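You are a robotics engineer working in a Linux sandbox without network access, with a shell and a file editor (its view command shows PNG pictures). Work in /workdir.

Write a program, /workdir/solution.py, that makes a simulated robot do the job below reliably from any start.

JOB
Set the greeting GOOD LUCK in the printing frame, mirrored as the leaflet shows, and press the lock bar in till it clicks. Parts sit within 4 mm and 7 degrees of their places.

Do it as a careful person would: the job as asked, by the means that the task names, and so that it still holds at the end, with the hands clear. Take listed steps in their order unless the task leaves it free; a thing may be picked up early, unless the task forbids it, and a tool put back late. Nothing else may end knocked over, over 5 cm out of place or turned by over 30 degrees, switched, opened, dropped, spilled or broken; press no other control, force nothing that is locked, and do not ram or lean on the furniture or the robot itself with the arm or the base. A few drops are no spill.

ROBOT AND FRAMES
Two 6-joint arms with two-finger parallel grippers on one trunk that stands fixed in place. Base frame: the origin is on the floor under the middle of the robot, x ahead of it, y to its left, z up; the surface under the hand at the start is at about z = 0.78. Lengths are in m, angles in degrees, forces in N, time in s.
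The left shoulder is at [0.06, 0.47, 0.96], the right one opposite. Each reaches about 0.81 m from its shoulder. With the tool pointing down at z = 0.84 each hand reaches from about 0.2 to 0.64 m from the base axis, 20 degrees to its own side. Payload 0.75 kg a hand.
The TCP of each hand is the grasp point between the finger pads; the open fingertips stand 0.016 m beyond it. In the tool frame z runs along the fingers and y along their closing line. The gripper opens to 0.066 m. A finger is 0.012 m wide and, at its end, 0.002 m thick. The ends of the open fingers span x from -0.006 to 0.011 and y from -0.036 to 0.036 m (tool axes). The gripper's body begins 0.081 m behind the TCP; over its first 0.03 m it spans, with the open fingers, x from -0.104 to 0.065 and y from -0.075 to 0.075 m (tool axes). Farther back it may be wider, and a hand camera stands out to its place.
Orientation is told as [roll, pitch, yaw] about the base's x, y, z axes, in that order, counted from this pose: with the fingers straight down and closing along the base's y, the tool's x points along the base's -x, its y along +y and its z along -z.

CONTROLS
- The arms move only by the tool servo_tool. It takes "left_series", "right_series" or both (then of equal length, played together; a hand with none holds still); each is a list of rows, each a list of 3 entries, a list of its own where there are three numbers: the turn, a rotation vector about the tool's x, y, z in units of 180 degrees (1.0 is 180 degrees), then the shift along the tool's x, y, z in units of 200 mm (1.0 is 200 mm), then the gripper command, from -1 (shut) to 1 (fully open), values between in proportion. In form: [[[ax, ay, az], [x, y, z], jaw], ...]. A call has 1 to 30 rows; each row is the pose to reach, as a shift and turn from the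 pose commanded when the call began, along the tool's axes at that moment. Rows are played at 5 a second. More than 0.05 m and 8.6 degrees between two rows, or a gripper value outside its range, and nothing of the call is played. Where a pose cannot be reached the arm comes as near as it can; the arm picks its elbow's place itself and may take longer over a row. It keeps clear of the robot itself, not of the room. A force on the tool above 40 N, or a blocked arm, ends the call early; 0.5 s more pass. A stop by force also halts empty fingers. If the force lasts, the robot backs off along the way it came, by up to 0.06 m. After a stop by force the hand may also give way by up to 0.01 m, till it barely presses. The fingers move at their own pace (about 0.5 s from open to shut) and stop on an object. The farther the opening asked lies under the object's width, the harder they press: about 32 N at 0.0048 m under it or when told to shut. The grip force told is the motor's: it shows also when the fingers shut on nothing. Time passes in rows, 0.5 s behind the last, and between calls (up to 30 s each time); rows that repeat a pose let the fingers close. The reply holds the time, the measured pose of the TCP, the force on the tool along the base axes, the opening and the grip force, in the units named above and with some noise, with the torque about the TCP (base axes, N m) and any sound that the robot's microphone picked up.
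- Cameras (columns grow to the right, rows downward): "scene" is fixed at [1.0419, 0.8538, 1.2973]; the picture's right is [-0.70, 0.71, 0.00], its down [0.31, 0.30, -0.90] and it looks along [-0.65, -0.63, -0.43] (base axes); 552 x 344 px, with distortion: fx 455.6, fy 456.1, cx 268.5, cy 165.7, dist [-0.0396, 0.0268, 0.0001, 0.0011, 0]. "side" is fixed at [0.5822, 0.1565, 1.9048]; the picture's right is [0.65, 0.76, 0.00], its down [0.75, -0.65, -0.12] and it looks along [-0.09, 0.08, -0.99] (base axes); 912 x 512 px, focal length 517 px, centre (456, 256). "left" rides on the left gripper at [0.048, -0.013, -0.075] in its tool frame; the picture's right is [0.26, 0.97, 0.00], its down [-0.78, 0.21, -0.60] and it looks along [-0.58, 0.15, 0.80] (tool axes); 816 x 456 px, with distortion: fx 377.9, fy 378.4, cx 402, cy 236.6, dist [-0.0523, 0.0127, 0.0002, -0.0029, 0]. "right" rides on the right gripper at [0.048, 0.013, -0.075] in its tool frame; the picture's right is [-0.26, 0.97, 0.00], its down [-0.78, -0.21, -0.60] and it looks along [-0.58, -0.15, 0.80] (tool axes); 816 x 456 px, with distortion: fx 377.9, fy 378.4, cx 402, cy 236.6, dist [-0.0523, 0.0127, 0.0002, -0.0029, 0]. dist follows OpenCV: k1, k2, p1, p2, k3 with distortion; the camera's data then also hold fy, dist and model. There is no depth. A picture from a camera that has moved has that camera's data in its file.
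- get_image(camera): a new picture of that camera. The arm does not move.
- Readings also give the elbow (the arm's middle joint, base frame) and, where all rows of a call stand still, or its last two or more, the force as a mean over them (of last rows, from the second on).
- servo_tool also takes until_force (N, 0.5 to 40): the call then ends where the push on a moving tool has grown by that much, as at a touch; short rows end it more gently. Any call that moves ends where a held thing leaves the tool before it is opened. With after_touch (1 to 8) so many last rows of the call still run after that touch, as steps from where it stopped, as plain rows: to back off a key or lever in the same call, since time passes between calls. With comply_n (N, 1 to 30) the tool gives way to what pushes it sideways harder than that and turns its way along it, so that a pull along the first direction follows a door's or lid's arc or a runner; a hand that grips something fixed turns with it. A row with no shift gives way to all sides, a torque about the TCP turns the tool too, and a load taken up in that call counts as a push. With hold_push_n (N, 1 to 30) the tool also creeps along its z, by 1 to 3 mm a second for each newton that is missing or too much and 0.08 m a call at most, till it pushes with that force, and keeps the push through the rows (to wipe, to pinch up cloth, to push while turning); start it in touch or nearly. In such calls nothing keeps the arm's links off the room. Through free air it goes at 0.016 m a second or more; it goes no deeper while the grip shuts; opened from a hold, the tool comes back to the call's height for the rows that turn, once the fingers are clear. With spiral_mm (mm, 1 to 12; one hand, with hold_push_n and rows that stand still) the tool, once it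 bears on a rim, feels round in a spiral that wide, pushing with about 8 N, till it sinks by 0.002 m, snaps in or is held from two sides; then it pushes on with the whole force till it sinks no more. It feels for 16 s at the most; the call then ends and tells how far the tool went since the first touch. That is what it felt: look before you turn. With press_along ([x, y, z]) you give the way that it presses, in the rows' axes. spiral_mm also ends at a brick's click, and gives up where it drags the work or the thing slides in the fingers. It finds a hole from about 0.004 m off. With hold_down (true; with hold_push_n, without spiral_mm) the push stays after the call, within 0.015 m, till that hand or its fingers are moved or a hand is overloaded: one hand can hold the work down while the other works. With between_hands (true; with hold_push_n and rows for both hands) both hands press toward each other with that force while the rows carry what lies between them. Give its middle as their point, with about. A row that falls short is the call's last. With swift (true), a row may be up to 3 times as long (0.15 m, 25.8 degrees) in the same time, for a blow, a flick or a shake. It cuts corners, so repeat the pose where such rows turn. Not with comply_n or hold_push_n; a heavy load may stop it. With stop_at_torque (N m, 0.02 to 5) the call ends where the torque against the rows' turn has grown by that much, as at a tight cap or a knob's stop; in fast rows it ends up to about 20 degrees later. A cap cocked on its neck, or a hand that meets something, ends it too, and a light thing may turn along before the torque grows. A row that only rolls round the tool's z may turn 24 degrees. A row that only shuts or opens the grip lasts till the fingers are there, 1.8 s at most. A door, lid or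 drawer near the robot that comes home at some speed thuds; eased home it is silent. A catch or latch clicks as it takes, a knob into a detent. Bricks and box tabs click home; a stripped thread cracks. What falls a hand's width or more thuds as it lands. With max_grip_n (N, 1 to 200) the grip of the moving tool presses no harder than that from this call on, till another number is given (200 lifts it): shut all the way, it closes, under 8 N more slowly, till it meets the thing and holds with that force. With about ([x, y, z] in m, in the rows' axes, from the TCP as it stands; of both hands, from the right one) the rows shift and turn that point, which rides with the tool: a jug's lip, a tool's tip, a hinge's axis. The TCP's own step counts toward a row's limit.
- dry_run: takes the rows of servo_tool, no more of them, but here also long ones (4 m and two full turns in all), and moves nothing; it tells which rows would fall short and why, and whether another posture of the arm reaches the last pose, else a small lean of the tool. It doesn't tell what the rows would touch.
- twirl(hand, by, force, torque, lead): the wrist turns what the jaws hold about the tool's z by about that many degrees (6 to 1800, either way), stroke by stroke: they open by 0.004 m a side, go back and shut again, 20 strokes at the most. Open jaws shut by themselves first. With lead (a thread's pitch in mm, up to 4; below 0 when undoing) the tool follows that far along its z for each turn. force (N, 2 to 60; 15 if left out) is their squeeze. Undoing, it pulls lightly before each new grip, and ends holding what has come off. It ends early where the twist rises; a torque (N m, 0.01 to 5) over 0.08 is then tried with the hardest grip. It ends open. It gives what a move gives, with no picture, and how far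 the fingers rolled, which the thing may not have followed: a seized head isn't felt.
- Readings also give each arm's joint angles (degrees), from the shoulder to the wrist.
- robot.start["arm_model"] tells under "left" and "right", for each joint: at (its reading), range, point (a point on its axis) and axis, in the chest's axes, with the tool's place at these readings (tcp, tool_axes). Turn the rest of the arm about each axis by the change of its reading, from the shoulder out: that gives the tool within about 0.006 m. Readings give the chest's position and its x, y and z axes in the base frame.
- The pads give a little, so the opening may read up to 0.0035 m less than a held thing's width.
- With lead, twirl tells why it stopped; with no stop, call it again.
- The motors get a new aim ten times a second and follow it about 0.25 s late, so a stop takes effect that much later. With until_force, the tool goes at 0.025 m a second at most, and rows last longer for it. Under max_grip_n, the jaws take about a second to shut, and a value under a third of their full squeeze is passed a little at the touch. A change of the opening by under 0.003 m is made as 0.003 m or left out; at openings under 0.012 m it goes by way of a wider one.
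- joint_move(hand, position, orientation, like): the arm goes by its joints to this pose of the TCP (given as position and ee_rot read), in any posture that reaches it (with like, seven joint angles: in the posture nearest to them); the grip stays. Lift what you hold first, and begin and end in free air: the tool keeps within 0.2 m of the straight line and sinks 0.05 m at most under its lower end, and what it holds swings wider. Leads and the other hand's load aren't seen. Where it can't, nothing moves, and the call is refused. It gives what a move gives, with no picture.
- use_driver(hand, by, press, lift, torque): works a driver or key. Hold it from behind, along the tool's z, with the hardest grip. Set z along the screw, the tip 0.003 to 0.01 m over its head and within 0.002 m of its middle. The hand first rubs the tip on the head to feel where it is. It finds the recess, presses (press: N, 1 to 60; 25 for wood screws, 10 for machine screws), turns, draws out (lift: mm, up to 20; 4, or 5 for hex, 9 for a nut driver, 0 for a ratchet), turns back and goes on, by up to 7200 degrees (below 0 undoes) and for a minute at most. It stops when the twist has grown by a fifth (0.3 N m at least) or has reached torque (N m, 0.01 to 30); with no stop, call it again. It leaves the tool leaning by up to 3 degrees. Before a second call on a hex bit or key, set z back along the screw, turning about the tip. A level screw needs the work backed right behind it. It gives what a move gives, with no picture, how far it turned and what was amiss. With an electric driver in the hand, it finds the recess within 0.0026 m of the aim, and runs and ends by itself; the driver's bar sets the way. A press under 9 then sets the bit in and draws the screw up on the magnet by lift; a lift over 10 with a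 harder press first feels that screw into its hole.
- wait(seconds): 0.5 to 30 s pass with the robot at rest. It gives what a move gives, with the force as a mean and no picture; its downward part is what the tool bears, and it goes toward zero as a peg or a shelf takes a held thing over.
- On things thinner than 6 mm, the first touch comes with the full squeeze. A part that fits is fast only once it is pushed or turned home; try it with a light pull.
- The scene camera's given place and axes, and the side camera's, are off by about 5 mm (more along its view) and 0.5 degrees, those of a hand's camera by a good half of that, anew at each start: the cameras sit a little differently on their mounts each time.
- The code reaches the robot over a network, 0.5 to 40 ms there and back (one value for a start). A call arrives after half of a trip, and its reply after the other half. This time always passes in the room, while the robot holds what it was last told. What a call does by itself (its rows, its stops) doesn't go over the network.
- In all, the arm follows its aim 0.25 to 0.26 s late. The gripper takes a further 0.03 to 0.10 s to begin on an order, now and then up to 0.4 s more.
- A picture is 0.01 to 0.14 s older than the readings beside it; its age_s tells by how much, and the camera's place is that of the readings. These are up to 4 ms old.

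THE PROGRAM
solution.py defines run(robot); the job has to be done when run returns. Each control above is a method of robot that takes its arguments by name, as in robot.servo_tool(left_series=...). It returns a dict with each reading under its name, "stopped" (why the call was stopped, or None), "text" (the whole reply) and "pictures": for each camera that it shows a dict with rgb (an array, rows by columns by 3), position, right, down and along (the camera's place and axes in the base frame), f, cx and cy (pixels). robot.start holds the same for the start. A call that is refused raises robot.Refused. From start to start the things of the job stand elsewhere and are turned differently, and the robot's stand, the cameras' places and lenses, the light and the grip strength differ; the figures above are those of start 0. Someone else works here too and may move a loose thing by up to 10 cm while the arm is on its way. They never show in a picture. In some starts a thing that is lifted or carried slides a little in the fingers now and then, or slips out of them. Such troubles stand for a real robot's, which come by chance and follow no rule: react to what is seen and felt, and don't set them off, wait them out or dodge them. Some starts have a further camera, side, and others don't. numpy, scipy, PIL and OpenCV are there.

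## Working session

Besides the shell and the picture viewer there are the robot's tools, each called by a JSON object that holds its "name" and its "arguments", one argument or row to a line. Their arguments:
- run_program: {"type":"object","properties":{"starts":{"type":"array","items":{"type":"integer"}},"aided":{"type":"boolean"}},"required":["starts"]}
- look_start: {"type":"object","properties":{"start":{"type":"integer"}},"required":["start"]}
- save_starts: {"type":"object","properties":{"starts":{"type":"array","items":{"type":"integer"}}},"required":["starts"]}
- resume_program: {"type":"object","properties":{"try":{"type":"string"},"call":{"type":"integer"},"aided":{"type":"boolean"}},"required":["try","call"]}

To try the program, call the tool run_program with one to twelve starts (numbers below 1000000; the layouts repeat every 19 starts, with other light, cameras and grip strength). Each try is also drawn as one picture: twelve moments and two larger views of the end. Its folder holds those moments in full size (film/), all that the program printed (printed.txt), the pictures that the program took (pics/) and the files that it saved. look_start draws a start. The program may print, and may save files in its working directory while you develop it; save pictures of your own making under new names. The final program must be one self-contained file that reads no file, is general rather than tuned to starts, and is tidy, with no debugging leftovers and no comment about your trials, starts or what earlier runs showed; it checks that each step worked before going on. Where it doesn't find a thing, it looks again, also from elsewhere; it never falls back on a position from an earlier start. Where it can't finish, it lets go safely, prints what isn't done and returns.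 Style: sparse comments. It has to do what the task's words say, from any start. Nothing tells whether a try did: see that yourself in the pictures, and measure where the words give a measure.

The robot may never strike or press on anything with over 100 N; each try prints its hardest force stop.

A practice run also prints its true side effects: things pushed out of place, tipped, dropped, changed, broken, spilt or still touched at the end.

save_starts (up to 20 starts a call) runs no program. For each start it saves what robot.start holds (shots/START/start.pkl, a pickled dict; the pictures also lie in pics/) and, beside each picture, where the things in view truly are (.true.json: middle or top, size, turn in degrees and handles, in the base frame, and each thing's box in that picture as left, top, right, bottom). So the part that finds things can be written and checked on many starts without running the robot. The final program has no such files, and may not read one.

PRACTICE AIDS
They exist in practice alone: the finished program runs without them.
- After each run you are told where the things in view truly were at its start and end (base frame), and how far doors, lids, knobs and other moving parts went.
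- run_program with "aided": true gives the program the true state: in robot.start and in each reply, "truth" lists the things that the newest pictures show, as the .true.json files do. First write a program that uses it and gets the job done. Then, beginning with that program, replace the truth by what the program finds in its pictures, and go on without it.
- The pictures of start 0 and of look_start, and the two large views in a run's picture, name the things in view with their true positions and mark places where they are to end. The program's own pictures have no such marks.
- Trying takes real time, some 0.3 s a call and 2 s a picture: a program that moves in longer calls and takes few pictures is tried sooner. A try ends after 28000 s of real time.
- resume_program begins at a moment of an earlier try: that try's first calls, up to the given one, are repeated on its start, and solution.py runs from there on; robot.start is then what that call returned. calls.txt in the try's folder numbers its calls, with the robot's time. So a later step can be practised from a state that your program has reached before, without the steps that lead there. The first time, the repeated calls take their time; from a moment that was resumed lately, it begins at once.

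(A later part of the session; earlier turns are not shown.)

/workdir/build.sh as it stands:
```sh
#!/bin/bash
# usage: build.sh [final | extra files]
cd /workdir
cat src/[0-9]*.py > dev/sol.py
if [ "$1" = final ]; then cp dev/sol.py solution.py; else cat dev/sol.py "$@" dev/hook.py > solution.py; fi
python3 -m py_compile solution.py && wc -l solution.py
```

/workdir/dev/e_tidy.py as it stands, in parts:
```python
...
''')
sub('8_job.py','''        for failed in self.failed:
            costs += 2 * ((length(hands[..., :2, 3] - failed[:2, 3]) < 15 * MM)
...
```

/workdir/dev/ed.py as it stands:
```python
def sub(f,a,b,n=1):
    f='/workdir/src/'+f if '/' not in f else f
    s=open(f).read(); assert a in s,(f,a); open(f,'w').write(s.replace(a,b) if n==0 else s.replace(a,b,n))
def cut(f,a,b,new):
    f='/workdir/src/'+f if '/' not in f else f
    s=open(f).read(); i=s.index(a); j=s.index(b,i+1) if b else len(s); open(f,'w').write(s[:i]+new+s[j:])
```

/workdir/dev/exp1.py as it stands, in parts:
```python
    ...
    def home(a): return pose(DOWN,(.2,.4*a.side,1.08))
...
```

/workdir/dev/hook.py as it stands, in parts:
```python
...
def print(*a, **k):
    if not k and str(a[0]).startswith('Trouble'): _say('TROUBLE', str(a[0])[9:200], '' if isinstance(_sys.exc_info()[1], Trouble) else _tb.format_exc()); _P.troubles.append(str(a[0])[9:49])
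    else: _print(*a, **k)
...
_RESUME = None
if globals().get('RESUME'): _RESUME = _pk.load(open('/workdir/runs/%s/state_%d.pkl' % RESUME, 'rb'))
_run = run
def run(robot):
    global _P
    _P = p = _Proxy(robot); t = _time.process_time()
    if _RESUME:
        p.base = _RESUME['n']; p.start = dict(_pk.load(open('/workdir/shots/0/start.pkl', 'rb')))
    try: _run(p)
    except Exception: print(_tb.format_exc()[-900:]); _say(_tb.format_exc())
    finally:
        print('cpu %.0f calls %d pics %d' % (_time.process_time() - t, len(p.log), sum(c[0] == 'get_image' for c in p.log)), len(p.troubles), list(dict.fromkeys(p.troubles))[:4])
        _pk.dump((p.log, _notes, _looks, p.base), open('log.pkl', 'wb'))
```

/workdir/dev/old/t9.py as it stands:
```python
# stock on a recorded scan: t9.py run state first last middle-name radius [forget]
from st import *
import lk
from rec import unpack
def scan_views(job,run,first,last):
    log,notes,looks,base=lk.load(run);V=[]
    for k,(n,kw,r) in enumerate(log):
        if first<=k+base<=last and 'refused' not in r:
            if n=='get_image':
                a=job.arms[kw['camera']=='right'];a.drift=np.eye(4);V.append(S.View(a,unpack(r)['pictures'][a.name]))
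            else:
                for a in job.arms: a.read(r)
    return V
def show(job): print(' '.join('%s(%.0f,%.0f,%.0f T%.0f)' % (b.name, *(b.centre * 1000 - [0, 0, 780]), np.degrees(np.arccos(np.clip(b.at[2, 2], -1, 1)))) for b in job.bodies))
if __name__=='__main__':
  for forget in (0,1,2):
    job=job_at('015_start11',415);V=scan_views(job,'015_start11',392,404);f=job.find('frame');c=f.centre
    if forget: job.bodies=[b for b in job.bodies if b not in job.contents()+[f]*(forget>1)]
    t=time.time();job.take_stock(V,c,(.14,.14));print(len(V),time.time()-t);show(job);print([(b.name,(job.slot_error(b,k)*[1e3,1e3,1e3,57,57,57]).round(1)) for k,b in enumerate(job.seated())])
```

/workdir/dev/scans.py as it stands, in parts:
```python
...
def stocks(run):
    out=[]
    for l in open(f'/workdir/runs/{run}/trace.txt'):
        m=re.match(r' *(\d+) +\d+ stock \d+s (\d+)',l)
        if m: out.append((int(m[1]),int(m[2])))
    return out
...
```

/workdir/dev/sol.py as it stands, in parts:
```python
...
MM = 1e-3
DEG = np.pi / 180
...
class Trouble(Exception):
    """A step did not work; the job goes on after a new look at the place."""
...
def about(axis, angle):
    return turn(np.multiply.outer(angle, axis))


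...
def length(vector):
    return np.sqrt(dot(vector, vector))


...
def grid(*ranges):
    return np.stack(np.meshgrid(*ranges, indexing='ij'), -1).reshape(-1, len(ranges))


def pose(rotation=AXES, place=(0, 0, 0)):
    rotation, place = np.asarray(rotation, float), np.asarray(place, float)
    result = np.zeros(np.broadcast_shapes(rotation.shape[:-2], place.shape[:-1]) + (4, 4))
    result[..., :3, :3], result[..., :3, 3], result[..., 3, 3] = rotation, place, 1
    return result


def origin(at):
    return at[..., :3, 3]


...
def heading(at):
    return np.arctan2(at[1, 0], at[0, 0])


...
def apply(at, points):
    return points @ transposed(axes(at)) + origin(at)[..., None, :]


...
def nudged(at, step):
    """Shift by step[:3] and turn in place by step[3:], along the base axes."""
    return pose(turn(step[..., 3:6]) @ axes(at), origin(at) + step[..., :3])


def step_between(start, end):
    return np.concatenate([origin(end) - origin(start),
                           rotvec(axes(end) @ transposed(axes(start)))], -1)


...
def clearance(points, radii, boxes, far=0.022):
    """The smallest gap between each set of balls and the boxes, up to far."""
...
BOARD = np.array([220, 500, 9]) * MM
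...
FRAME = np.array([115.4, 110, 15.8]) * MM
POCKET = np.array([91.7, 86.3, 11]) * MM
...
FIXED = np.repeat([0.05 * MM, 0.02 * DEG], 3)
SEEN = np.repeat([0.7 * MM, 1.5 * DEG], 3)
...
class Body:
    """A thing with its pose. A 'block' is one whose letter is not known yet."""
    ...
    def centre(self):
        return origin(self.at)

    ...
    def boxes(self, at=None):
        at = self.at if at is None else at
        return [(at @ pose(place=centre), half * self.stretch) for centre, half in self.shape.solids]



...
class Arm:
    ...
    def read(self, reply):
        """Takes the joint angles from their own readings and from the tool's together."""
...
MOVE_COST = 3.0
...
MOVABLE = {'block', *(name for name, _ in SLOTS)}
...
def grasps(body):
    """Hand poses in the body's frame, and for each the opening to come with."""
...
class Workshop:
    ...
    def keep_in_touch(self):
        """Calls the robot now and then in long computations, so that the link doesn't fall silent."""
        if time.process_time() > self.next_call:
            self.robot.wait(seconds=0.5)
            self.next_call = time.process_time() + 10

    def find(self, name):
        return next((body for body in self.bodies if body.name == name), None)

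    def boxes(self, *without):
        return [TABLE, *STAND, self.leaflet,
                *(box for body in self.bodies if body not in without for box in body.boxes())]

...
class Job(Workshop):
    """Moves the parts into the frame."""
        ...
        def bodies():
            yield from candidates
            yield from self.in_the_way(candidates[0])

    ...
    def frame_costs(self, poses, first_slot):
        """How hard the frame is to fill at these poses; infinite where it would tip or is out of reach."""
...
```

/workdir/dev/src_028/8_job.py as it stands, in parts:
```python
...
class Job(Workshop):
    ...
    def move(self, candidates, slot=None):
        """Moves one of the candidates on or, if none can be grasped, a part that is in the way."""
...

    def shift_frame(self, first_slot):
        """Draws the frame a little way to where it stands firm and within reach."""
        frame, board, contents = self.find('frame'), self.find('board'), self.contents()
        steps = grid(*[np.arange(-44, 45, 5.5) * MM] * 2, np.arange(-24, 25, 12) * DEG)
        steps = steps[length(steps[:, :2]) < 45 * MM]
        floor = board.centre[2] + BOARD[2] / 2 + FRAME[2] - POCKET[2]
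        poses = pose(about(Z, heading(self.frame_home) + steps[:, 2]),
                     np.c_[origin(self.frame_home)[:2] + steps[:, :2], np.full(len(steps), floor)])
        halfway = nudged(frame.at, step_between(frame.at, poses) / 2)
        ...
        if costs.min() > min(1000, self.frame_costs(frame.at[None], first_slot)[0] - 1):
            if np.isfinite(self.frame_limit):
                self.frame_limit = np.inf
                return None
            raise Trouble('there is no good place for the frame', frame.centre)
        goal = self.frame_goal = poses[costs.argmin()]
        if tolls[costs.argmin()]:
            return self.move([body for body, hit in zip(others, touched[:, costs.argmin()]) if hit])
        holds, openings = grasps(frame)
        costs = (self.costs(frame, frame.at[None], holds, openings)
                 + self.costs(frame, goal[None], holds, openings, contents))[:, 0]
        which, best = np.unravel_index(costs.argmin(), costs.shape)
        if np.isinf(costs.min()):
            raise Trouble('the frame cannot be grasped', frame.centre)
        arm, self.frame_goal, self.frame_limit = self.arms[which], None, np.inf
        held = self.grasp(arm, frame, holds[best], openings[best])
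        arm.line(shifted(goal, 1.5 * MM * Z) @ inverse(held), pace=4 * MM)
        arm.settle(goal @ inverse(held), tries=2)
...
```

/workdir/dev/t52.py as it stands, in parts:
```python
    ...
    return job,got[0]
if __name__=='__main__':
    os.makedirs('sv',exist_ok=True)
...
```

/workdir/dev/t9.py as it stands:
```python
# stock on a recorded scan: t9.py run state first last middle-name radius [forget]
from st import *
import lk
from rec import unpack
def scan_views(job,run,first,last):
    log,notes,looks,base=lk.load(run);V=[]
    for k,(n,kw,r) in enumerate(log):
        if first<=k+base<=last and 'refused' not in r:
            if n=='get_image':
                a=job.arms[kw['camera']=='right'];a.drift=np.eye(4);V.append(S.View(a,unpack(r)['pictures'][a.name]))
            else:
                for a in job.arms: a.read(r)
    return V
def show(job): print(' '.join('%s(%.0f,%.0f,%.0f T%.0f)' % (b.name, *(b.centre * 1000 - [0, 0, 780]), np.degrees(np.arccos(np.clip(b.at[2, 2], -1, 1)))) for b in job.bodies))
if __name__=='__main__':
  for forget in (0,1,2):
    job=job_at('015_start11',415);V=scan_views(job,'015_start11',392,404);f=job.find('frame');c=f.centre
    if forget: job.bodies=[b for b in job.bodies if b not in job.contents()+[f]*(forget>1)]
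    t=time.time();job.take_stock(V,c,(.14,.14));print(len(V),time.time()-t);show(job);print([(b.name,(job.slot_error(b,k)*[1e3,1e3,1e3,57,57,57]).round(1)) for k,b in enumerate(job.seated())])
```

```bash
cd /workdir/dev; export OMP_NUM_THREADS=1; cat scans.py | head -40; cat > t63.py <<'E'
import glob,re,pickle,os,sys
from sol import *
np.set_printoptions(precision=1,suppress=True,linewidth=200)
class R:
    start=pickle.load(open('/workdir/shots/0/start.pkl','rb'))
def load(path):
    st=pickle.load(open(path,'rb')); job=Job(R); job.keep_in_touch=lambda:0
    for a,d in zip(job.arms,st['arms']): a.__dict__.update(d)
    job.bodies=[]
    for name,at,stretch in st['bodies']:
        b=Body(name,at,FIXED if name=='board' else SEEN); b.stretch=stretch; b.elastic=False; job.bodies.append(b)
    job.__dict__.update(st['other']); return job
if __name__=='__main__':
  for d in sorted(glob.glob('/workdir/runs/02[2358]_start*')):
    tr=open(d+'/trace.txt').read().split('\n')
    sh=[int(l.split()[0]) for l in tr if ' SHIFT ' in l]
    if not sh: continue
    job=load(d+'/state_%d.pkl'%sh[0]); frame,board=job.find('frame'),job.find('board'); home=frame.at
    steps = grid(*[np.arange(-44, 45, 5.5) * MM] * 2, np.arange(-24, 25, 12) * DEG)
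    steps = steps[length(steps[:, :2]) < 45 * MM]
    floor = board.centre[2] + BOARD[2] / 2 + FRAME[2] - POCKET[2]
    poses = pose(about(Z, heading(home) + steps[:, 2]), np.c_[origin(home)[:2] + steps[:, :2], np.full(len(steps), floor)])
    c=job.frame_costs(poses,0)+20*length(steps*[1,1,.06])
    ok=length((apply(poses,np.array([[5,8,0]])*MM)[:,0]-origin(home))[:,:2])<48*MM
    c2=np.where(ok,c,np.inf)
    print(d[-12:],int(d.split('start')[1])%19,'now %.2f'%job.frame_costs(home[None],0)[0],'best %.2f'%c.min(),steps[c.argmin()]*[1000,1000,1/DEG],'n',np.isfinite(c).sum(),'| %.2f'%c2.min(),steps[c2.argmin()]*[1000,1000,1/DEG],np.isfinite(c2).sum(),flush=True)
E
timeout 560 python3 t63.py
```

```text
from t9 import *
import re,os
def short(nm): return nm[7].upper() if nm.startswith('letter') else {'printing frame':'frame','project board':'board','spacer bar':'spacer','lock bar':'lock'}.get(nm,nm)
def stocks(run):
    out=[]
    for l in open(f'/workdir/runs/{run}/trace.txt'):
        m=re.match(r' *(\d+) +\d+ stock \d+s (\d+)',l)
        if m: out.append((int(m[1]),int(m[2])))
    return out
def setup(run,n,k):
    log,notes,looks,base=lk.load(run)
    states=sorted(int(f.split('_')[-1][:-4]) for f in glob.glob(f'/workdir/runs/{run}/state_*.pkl'))
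    after=[s for s in states if s>=n]
    if not after: return None
    job=job_at(run,after[0]);pics=[i+base for i,c in enumerate(log) if c[0]=='get_image' and i+base<=n][-k:]
    V=scan_views(job,run,pics[0]-1,n);T={}
    for i in pics:
        for t in log[i-base][2].get('truth',[]): T[short(t['name']),tuple(t['centre'])]=dict(t,name=short(t['name']))
    board=job.find('board')
    if k>8: c,size=board.centre+[.02,0,0],(.4,.68);job.bodies=[board]
    else:
        hits=[];hs=[]
        for v in V:
            d=v.at[:3,:3]@S.about(S.X,6*S.DEG)[:,2];t=(.795-v.at[2,3])/d[2];hits.append(v.at[:3,3]+t*d);hs.append(t)
        c=np.mean(hits,0);r=.04 if np.mean(hs)<.22 else .12;size=(2*r,2*r)
        job.bodies=[b for b in job.bodies if b.name!='block' and not (b.name in S.LETTERS and b.at[2,2]<.95 and (np.abs(b.centre-c)[:2]<r).all())]
    return job,V,c,size,list(T.values())
def nearest(T,b):
    t=min(T,key=lambda t:np.linalg.norm(np.array(t['centre'])-b.centre));return t,np.linalg.norm(np.array(t['centre'])-b.centre)*1000
022_start116 2 now 6.35 best 3.37 [-38.5 -22.  -12. ] n 402 | 3.45 [-38.5 -11.  -12. ] 342
022_start117 3 now 6.14 best 3.06 [-33.   27.5  12. ] n 730 | 3.06 [-33.   27.5  12. ] 706
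022_start118 4 now inf best 1.00 [-27.5  11.    0. ] n 465 | 1.00 [-27.5  11.    0. ] 458
022_start119 5 now inf best 2.81 [-38.5 -22.   24. ] n 222 | 2.81 [-38.5 -22.   24. ] 221
023_start122 8 now inf best 3.05 [-38.5 -22.  -24. ] n 185 | 3.05 [-38.5 -22.  -24. ] 184
023_start124 10 now inf best 5.54 [-44.    5.5  24. ] n 5 | inf [-44.   -5.5 -24. ] 0
023_start125 11 now inf best 0.97 [-27.5   5.5 -12. ] n 441 | 0.97 [-27.5   5.5 -12. ] 382
023_start129 15 now inf best 4.16 [-44.    5.5 -12. ] n 137 | 4.70 [-38.5  11.  -24. ] 80
023_start130 16 now 7.07 best 2.89 [-33.   27.5  12. ] n 610 | 2.89 [-33.   27.5  12. ] 599
025_start136 3 now 6.19 best 3.02 [-33.   27.5  12. ] n 726 | 3.02 [-33.   27.5  12. ] 703
025_start138 5 now inf best 2.78 [-38.5 -22.   24. ] n 231 | 2.78 [-38.5 -22.   24. ] 230
025_start141 8 now inf best 3.05 [-38.5 -22.  -24. ] n 185 | 3.05 [-38.5 -22.  -24. ] 184
025_start143 10 now inf best 5.47 [-44.    5.5  24. ] n 6 | inf [-44.   -5.5 -24. ] 0
025_start144 11 now inf best 0.98 [-27.5   5.5 -12. ] n 440 | 0.98 [-27.5   5.5 -12. ] 382
025_start148 15 now inf best 4.17 [-44.    5.5 -12. ] n 135 | 4.68 [-38.5  11.  -24. ] 78
025_start149 16 now 7.11 best 2.90 [-33.   27.5  12. ] n 610 | 2.90 [-33.   27.5  12. ] 598
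028_start154 2 now 6.28 best 3.35 [-38.5 -22.  -12. ] n 412 | 3.41 [-38.5 -11.  -12. ] 351
028_start155 3 now 6.16 best 3.06 [-33.   27.5  12. ] n 726 | 3.06 [-33.   27.5  12. ] 704
028_start156 4 now inf best 1.00 [-27.5  11.    0. ] n 465 | 1.00 [-27.5  11.    0. ] 458
028_start157 5 now inf best 2.80 [-38.5 -22.  -24. ] n 228 | 2.80 [-38.5 -22.  -24. ] 227
028_start160 8 now inf best 3.03 [-38.5 -22.  -24. ] n 187 | 3.03 [-38.5 -22.  -24. ] 186
```

```bash
cd /workdir/dev; export OMP_NUM_THREADS=1; cat ed.py; cat ../src/6_plan.py
```

```text
def sub(f,a,b,n=1):
    f='/workdir/src/'+f if '/' not in f else f
    s=open(f).read(); assert a in s,(f,a); open(f,'w').write(s.replace(a,b) if n==0 else s.replace(a,b,n))
def cut(f,a,b,new):
    f='/workdir/src/'+f if '/' not in f else f
    s=open(f).read(); i=s.index(a); j=s.index(b,i+1) if b else len(s); open(f,'w').write(s[:i]+new+s[j:])

# ---------------------------------------------------------------- planning

PUSH = 1.2 * MM
DIP = 5 * DEG
MOVE_COST = 3.0
HALF_TURN = pose(about(Z, np.pi))


def pack():
    """The parts in the leaflet's order, each with its place in the frame."""
    slots, top = [], POCKET[1] / 2
    for row in (ROWS[0], ['spacer'], ROWS[1], ['lock']):
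        right = POCKET[0] / 2
        for name in row:
            half = SHAPES[name].half
            slots.append((name, np.array([(right - half[0]) * (len(row) > 1), top - half[1], half[2]])))
            right -= 2 * half[0]
        top -= 2 * half[1]
    return slots


SLOTS = pack()
SPACER_SLOT = len(ROWS[0])
MOVABLE = {'block', *(name for name, _ in SLOTS)}


def slot_poses(slot):
    name, place = SLOTS[slot]
    return pose(place=place) @ np.array([np.eye(4), HALF_TURN][:1 + (name in ('O', 'spacer', 'lock'))])


def grasps(body):
    """Hand poses in the body's frame, and for each the opening to come with."""
    if body.name == 'frame':
        holds = [(axis, side * axis * (FRAME + POCKET) / 4 + along * cross(Z, axis) + 4 * MM * Z,
                  axis @ (FRAME - POCKET) / 2) for axis in (X, Y) for side in (-1, 1) for along in (-0.025, 0, 0.025)]
    elif body.name == 'lock':
        holds = [(X, np.array([0, aside, 8.8]) * MM, KNOB[0]) for aside in (0, -3, 3)]
        holds += [(Y, 9 * MM * Z, KNOB[1]), (Z, KNOB[2] / 2 * Z, LOCK[2] + KNOB[2])]
    elif body.name == 'spacer':
        holds = [(Y, 0 * Z, SPACER[1]), (Z, 0 * Z, SPACER[2])]
    else:
        holds = [(axis, (4 if body.name in ROWS[1] else 2.5) * MM * Z, 2 * body.half @ axis) for axis in (X, Y)]
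        holds.append((Z, RELIEF / 2 * Z, BLOCK_HEIGHT + RELIEF))
    hands, openings = [], []
    for (axis, point, width), side in itertools.product(holds, (-1, 1)):
        across = np.roll(axis, 1)
        level = np.c_[across, side * axis, cross(across, side * axis)]
        turned = pose(about(axis, np.arange(0, 360, 7.5) * DEG) @ level, point)
        if body.name == 'lock' and axis is X:
            turned = shifted(turned, 3 * MM * np.abs(turned[:, 1, 2:3]) * Z)
        points, radii = hand_balls(width + JAW_PLAY)
        turned = turned[clearance(apply(turned, points), radii, body.boxes(np.eye(4))) > 1.2 * MM]
        hands.append(turned)
        openings += [width + JAW_PLAY] * len(turned)
    return np.concatenate(hands), np.array(openings)


def makeshift_grasps(body):
    """The usual grasps with less play and, for a block, those across its corners."""
    hands, openings = grasps(body)
    skews = np.array([-30, -15, 15, 30, 45] if body.name in (*LETTERS, 'block') else []) * DEG
    skewed = (pose(about(body.at[2, :3], skews))[:, None] @ hands[np.abs(hands[:, :3, 1] @ body.at[2, :3]) < 0.7])
    skewed = skewed.reshape(-1, 4, 4)
    return (np.concatenate([hands, skewed]),
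            np.r_[openings - JAW_PLAY / 2, 2 * np.abs(skewed[:, :3, 1]) @ body.half + JAW_PLAY])


def shallow_grasps(body):
    """Grasps of a letter by the little of it that stands above the spacer."""
    hands, openings = grasps(body)
    fitting = (hands[:, 2, 2] < -0.85) & (body.name in LETTERS)
    hands = hands[fitting]
    hands[:, 2, 3] = SPACER[2] - BLOCK_HEIGHT / 2 + 1.8 * MM + FINGER[0, 2] * np.abs(hands[:, 2, 0])
    return hands, openings[fitting] - JAW_PLAY / 4


def above(hands, height):
    """Where hands come from to reach these poses without sweeping their pads sideways."""
    closing = hands[..., :3, 1]
    return shifted(hands, height * unit(Z - closing * closing[..., 2:]))


def effort(arm, hands, openings, boxes):
    """What it costs to bring the hand down to these poses; infinite where it can't be done."""
    shape = hands.shape[:-2]
    hands, openings = hands.reshape(-1, 4, 4), np.broadcast_to(openings, shape).ravel()
    cost, lean = np.full(len(hands), np.inf), np.arccos(np.clip(-hands[:, 2, 2], -1, 1))
    some = np.flatnonzero(lean < 56 * DEG)
    tall = [(at, half) for at, half in boxes if at[2, 3] + np.abs(at[2, :3]) @ half > TABLE_HEIGHT + 0.1]
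    if len(some):
        leeway = np.minimum(*(arm.leeway(arm.joints(above(hands[some], up))) for up in (0, HOVER)))
        some, leeway = some[leeway > 2 * DEG], leeway[leeway > 2 * DEG]
        for first in range(0, len(some), 1000):
            batch = some[first:first + 1000]
            gap = np.minimum(arm.room(hands[batch], openings[batch], boxes),
                             arm.room(above(hands[batch], HOVER), FULL_OPENING, tall) - 2 * MM)
            camera_low = np.minimum(hands[batch, 2, 0], 0)
            cost[batch] = np.where(gap > 1.2 * MM, (lean[batch] / (45 * DEG)) ** 2 + 2 * camera_low ** 2
                                   + 2 * np.exp(-gap / (2.5 * MM))
                                   + 1.5 * np.exp(-leeway[first:first + 1000] / (7 * DEG)), np.inf)
    return cost.reshape(shape)


def free_poses(body, board, boxes, rests):
    """Poses in which the body could stand on the board, clear of the boxes."""
    reach = BOARD[:2] / 2 - 30 * MM
    places = apply(board.at, grid(np.linspace(-reach[0], reach[0], 17), np.linspace(-reach[1], reach[1], 45),
                                  [BOARD[2] / 2]))
    score = clearance(places[:, None] + 8 * MM * Z, 0, boxes, 55 * MM) - 0.02 * length(places - board.centre)
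    spots = []
    while len(spots) < 16 and score.max() > 18 * MM:
        spots.append(places[score.argmax()])
        score[length(places - spots[-1]) < 50 * MM] = 0
    turns = (about(Z, np.arange(0, 360, 22.5) * DEG)[:, None] @ rests).reshape(-1, 3, 3)
    lift = -(turns[:, 2] @ body.hull.T).min(1)
    poses = pose(turns, np.reshape(spots, (-1, 1, 3)) + lift[:, None] * Z).reshape(-1, 4, 4)
    hulls = apply(poses, body.hull)
    inside = (np.abs(apply(inverse(board.at), hulls))[..., :2] < BOARD[:2] / 2 - 8 * MM).all((1, 2))
    return poses[inside & (clearance(hulls, 0, boxes) > 10 * MM)]


def first_move(costs, goals):
    """The first of the cheapest pick-and-place moves that lead from pose 0 to a goal.

    The costs are by arm, pose and grasp; the goals follow pose 0.
    Gives the cost of all the moves, and the first one's arm, grasp and end pose.
    """
    rest = np.where(np.arange(1, costs.shape[1]) <= goals, 0, np.inf)
    for _ in range(3):
        carry = (costs[:, 1:] + rest[:, None]).min(1) + MOVE_COST
        rest = np.minimum(rest, (costs[:, 1:] + carry[:, None]).min((0, 2)))
    totals = costs[:, 0] + carry
    arm, grasp = np.unravel_index(totals.argmin(), totals.shape)
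    return totals.min(), arm, grasp, 1 + (costs[arm, 1:, grasp] + rest).argmin()
```

```bash
cd /workdir/dev; export OMP_NUM_THREADS=1; cat > e.py <<'E'
from ed import *
cut('8_job.py','    def shift_frame(self, first_slot):','        holds, openings = grasps(frame)\n','''    def frame_place(self, first_slot, scale):
        """The best pose for the frame near its first place: its cost, the pose, and the parts in the way there."""
        frame, board = self.find('frame'), self.find('board')
        steps = grid(*[np.arange(-44, 45, 5.5) * MM] * 2, np.arange(-24, 25, 12) * DEG)
        steps = scale * steps[length(steps[:, :2]) < 45 * MM]
        floor = board.centre[2] + BOARD[2] / 2 + FRAME[2] - POCKET[2]
        poses = pose(about(Z, heading(self.frame_home) + steps[:, 2]),
                     np.c_[origin(self.frame_home)[:2] + steps[:, :2], np.full(len(steps), floor)])
        stride = step_between(frame.at, poses) / (2 * scale)
        swept = np.hstack([apply(nudged(frame.at, (k + 1) * stride), frame.hull) for k in range(2 * scale)])
        others = [body for body in self.bodies if body not in (frame, board, *self.contents())]
        loose = np.array([body.name in MOVABLE for body in others], bool)
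        gaps = np.array([clearance(swept, 0, body.boxes()) for body in others]).reshape(-1, len(poses))
        touched = gaps < np.where(loose, 10 * MM, 3 * MM)[:, None]
        tolls = np.where(touched[~loose].any(0), np.inf, MOVE_COST * touched.sum(0))
        self.keep_in_touch()
        costs = self.frame_costs(poses, first_slot) + tolls + 20 * length(steps * [1, 1, 0.06])
        best = costs.argmin()
        return costs[best], poses[best], list(itertools.compress(others, touched[:, best]))

    def shift_frame(self, first_slot):
        """Draws the frame to where it stands firm and within reach; a little way only, if that will do."""
        frame, contents = self.find('frame'), self.contents()
        present = self.frame_costs(frame.at[None], first_slot)[0]
        for scale in (1, 2):
            cost, goal, obstacles = self.frame_place(first_slot, scale)
            if np.isfinite(min(cost, present)):
                break
        else:
            raise Trouble('there is no good place for the frame', frame.centre)
        if cost > present - 1:
            self.frame_limit = np.inf
            return None
        self.frame_goal = goal
        if obstacles:
            return self.move(obstacles)
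''')
E
python3 e.py; cd ..; sed -n '/def frame_place/,/def search/p' src/8_job.py; cat > dev/force2.py <<'E'

_fp = Job.frame_place
def _far(self, first_slot, scale):
    r = _fp(self, first_slot, scale)
    return (np.inf, *r[1:]) if scale == 1 and np.isfinite(self.frame_limit) else r
Job.frame_place = _far
E
./build.sh dev/force2.py; cd dev; cat > t64.py <<'E'
from t63 import *
import time
for d in sys.argv[1:]:
    d='/workdir/runs/'+d
    tr=open(d+'/trace.txt').read().split('\n')
    sh=[int(l.split()[0]) for l in tr if ' SHIFT ' in l]
    job=load(d+'/state_%d.pkl'%sh[0]); frame=job.find('frame'); job.frame_home=frame.at
    for s in (1,2):
        t=time.process_time(); c,g,o=job.frame_place(0,s)
        print(d[-12:],s,'%.1fs %.2f'%(time.process_time()-t,c),step_between(frame.at,g)[[0,1,5]]*[1000,1000,1/DEG],[b.name for b in o])
E
python3 t64.py 025_start143 025_start148 028_start157 028_start160
```

```text
    def frame_place(self, first_slot, scale):
        """The best pose for the frame near its first place: its cost, the pose, and the parts in the way there."""
        frame, board = self.find('frame'), self.find('board')
        steps = grid(*[np.arange(-44, 45, 5.5) * MM] * 2, np.arange(-24, 25, 12) * DEG)
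        steps = scale * steps[length(steps[:, :2]) < 45 * MM]
        floor = board.centre[2] + BOARD[2] / 2 + FRAME[2] - POCKET[2]
        poses = pose(about(Z, heading(self.frame_home) + steps[:, 2]),
                     np.c_[origin(self.frame_home)[:2] + steps[:, :2], np.full(len(steps), floor)])
        stride = step_between(frame.at, poses) / (2 * scale)
        swept = np.hstack([apply(nudged(frame.at, (k + 1) * stride), frame.hull) for k in range(2 * scale)])
        others = [body for body in self.bodies if body not in (frame, board, *self.contents())]
        loose = np.array([body.name in MOVABLE for body in others], bool)
        gaps = np.array([clearance(swept, 0, body.boxes()) for body in others]).reshape(-1, len(poses))
        touched = gaps < np.where(loose, 10 * MM, 3 * MM)[:, None]
        tolls = np.where(touched[~loose].any(0), np.inf, MOVE_COST * touched.sum(0))
        self.keep_in_touch()
        costs = self.frame_costs(poses, first_slot) + tolls + 20 * length(steps * [1, 1, 0.06])
        best = costs.argmin()
        return costs[best], poses[best], list(itertools.compress(others, touched[:, best]))

    def shift_frame(self, first_slot):
        """Draws the frame to where it stands firm and within reach; a little way only, if that will do."""
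        frame, contents = self.find('frame'), self.contents()
        present = self.frame_costs(frame.at[None], first_slot)[0]
        for scale in (1, 2):
            cost, goal, obstacles = self.frame_place(first_slot, scale)
            if np.isfinite(min(cost, present)):
                break
        else:
            raise Trouble('there is no good place for the frame', frame.centre)
        if cost > present - 1:
            self.frame_limit = np.inf
            return None
        self.frame_goal = goal
        if obstacles:
            return self.move(obstacles)
        holds, openings = grasps(frame)
        costs = (self.costs(frame, frame.at[None], holds, openings)
                 + self.costs(frame, goal[None], holds, openings, contents))[:, 0]
        which, best = np.unravel_index(costs.argmin(), costs.shape)
        if np.isinf(costs.min()):
            raise Trouble('the frame cannot be grasped', frame.centre)
        arm, self.frame_goal, self.frame_limit = self.arms[which], None, np.inf
        held = self.grasp(arm, frame, holds[best], openings[best])
        arm.line(shifted(goal, 1.5 * MM * Z) @ inverse(held), pace=4 * MM)
        arm.settle(goal @ inverse(held), tries=2)
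        for body in (*contents, frame):
            body.at = goal @ inverse(frame.at) @ body.at
        arm.release(JAW_PLAY)
        self.look(arm, frame)

    def search(self, name):
2321 solution.py
025_start143 1 0.5s 8.47 [-44.    5.5  23.9] ['U']
025_start143 2 1.7s 5.04 [-77.  33.  -0.] ['U']
025_start148 1 0.7s 4.17 [-44.    5.5 -12. ] []
025_start148 2 1.7s 3.80 [-55.   0. -24.] []
028_start157 1 1.1s 2.80 [-38.5 -22.  -24. ] []
028_start157 2 2.1s 2.17 [-55. -55.   0.] []
028_start160 1 0.8s 6.15 [-38.5 -16.5 -24. ] ['L']
028_start160 2 1.4s 5.80 [-66. -11. -24.] ['L']
```

```bash
cd /workdir/dev; python3 - <<'E'
from ed import *
sub('8_job.py','''        self.keep_in_touch()
        costs = self.frame_costs(poses''','''        costs = self.frame_costs(poses''')
E
cd ..; ./build.sh dev/force2.py
```

```text
2320 solution.py
```

{"name": "run_program", "arguments": {
  "starts": [143,157],
  "aided": true
}}

```text
start 143: the program ran to its end; ended at 935 s after 457 calls; force stops 0; side effects: none; picture: runs/030_start143/film.png
truly, at the start (base frame, m): printing frame middle [0.465, 0.059, 0.796], turned 102.0 degrees; letter g block middle [0.265, -0.142, 0.801], turned -11.0 degrees; letter o block middle [0.48, -0.206, 0.791], turned 150.0 degrees; letter o block middle [0.367, -0.048, 0.801], turned -73.0 degrees; letter d block middle [0.485, 0.172, 0.791], turned -43.0 degrees; letter l block middle [0.411, 0.194, 0.801], turned -8.0 degrees; letter u block middle [0.36, 0.054, 0.801], turned 83.0 degrees; letter c block middle [0.456, 0.228, 0.801], turned 22.0 degrees; letter k block middle [0.483, -0.097, 0.792], turned 152.0 degrees; spacer bar middle [0.272, 0.269, 0.797], turned -175.0 degrees; lock bar middle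 [0.323, -0.075, 0.798], turned 101.0 degrees; letter q block middle [0.287, 0.203, 0.801], turned -98.0 degrees; project board middle [0.347, 0.05, 0.784], turned -90.0 degrees; letter t block middle [0.351, 0.203, 0.801], turned -83.0 degrees; letter p block middle [0.415, -0.163, 0.801], turned -88.0 degrees; card offcut middle [0.566, 0.187, 0.783], its own corners [[0.578, 0.231, 0.783], [0.522, 0.175, 0.783], [0.554, 0.143, 0.783], [0.61, 0.2, 0.783]], 100% lying open
truly, at the end (base frame, m): printing frame middle [0.387, 0.099, 0.797], turned 103.0 degrees; letter g block middle [0.35, 0.126, 0.806], turned 103.0 degrees; letter o block middle [0.36, 0.081, 0.806], turned -77.0 degrees; letter o block middle [0.355, 0.103, 0.806], turned -77.0 degrees; letter d block middle [0.366, 0.059, 0.806], turned 103.0 degrees; letter l block middle [0.39, 0.137, 0.806], turned 103.0 degrees; letter u block middle [0.395, 0.116, 0.806], turned 103.0 degrees; letter c block middle [0.4, 0.093, 0.806], turned 103.0 degrees; letter k block middle [0.405, 0.07, 0.806], turned 103.0 degrees; spacer bar middle [0.378, 0.097, 0.802], turned -77.0 degrees; lock bar middle [0.42, 0.107, 0.805], turned 103.0 degrees; leaflet middle [0.36, 0.546, 0.913], turned -93.0 degrees; letter q block middle [0.287, 0.203, 0.801], turned -98.0 degrees; letter t block middle [0.351, 0.203, 0.801], turned -83.0 degrees; letter p block middle [0.415, -0.163, 0.801], turned -88.0 degrees
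truly, parts that move: heat tool switch slides from 0 (shut) to 12 (open) mm: -0 at the start, -0 to -0 on the way, -0 at the end
GOOD LUCK is set and the lock has clicked.
cpu 159 calls 458 pics 112 0 []

start 157: the program ran to its end; ended at 1051 s after 514 calls; force stops 0; side effects: none; picture: runs/030_start157/film.png
truly, at the start (base frame, m): printing frame middle [0.511, -0.089, 0.797], turned -48.0 degrees; letter g block middle [0.584, -0.277, 0.793], turned -80.0 degrees; letter o block middle [0.402, -0.27, 0.801], turned -119.0 degrees; letter o block middle [0.477, 0.06, 0.801], turned -175.0 degrees; letter d block middle [0.572, 0.06, 0.796], turned -119.0 degrees; letter l block middle [0.44, 0.196, 0.801], turned 94.0 degrees; letter u block middle [0.54, 0.115, 0.801], turned 121.0 degrees; letter c block middle [0.58, 0.174, 0.793], turned -109.0 degrees; letter k block middle [0.516, 0.039, 0.801], turned 85.0 degrees; spacer bar middle [0.387, -0.009, 0.797], turned 70.0 degrees; lock bar middle [0.346, -0.123, 0.798], turned -111.0 degrees; letter q block middle [0.387, 0.103, 0.801], turned -98.0 degrees; letter p block middle [0.515, -0.263, 0.801], turned -88.0 degrees; letter t block middle [0.451, 0.103, 0.801], turned -83.0 degrees; project board middle [0.447, -0.05, 0.784], turned -90.0 degrees; leaflet middle [0.448, 0.434, 0.913], turned -91.0 degrees
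truly, at the end (base frame, m): printing frame middle [0.457, -0.141, 0.797], turned -47.0 degrees; letter g block middle [0.502, -0.146, 0.806], turned -47.0 degrees; letter o block middle [0.487, -0.129, 0.806], turned -47.0 degrees; letter o block middle [0.471, -0.112, 0.806], turned 133.0 degrees; letter d block middle [0.456, -0.095, 0.806], turned -47.0 degrees; letter l block middle [0.473, -0.175, 0.806], turned -47.0 degrees; letter u block middle [0.458, -0.159, 0.806], turned -47.0 degrees; letter c block middle [0.443, -0.142, 0.806], turned -47.0 degrees; letter k block middle [0.427, -0.125, 0.806], turned -47.0 degrees; spacer bar middle [0.464, -0.135, 0.802], turned -47.0 degrees; lock bar middle [0.432, -0.164, 0.805], turned -47.0 degrees; leaflet middle [0.448, 0.434, 0.913], turned -91.0 degrees
truly, parts that move: heat tool switch slides from 0 (shut) to 12 (open) mm: -0 at the start, -0 to -0 on the way, -0 at the end
GOOD LUCK is set and the lock has clicked.
cpu 177 calls 515 pics 117 0 []
```

```bash
cd /workdir; ./build.sh
```

```text
2314 solution.py
```

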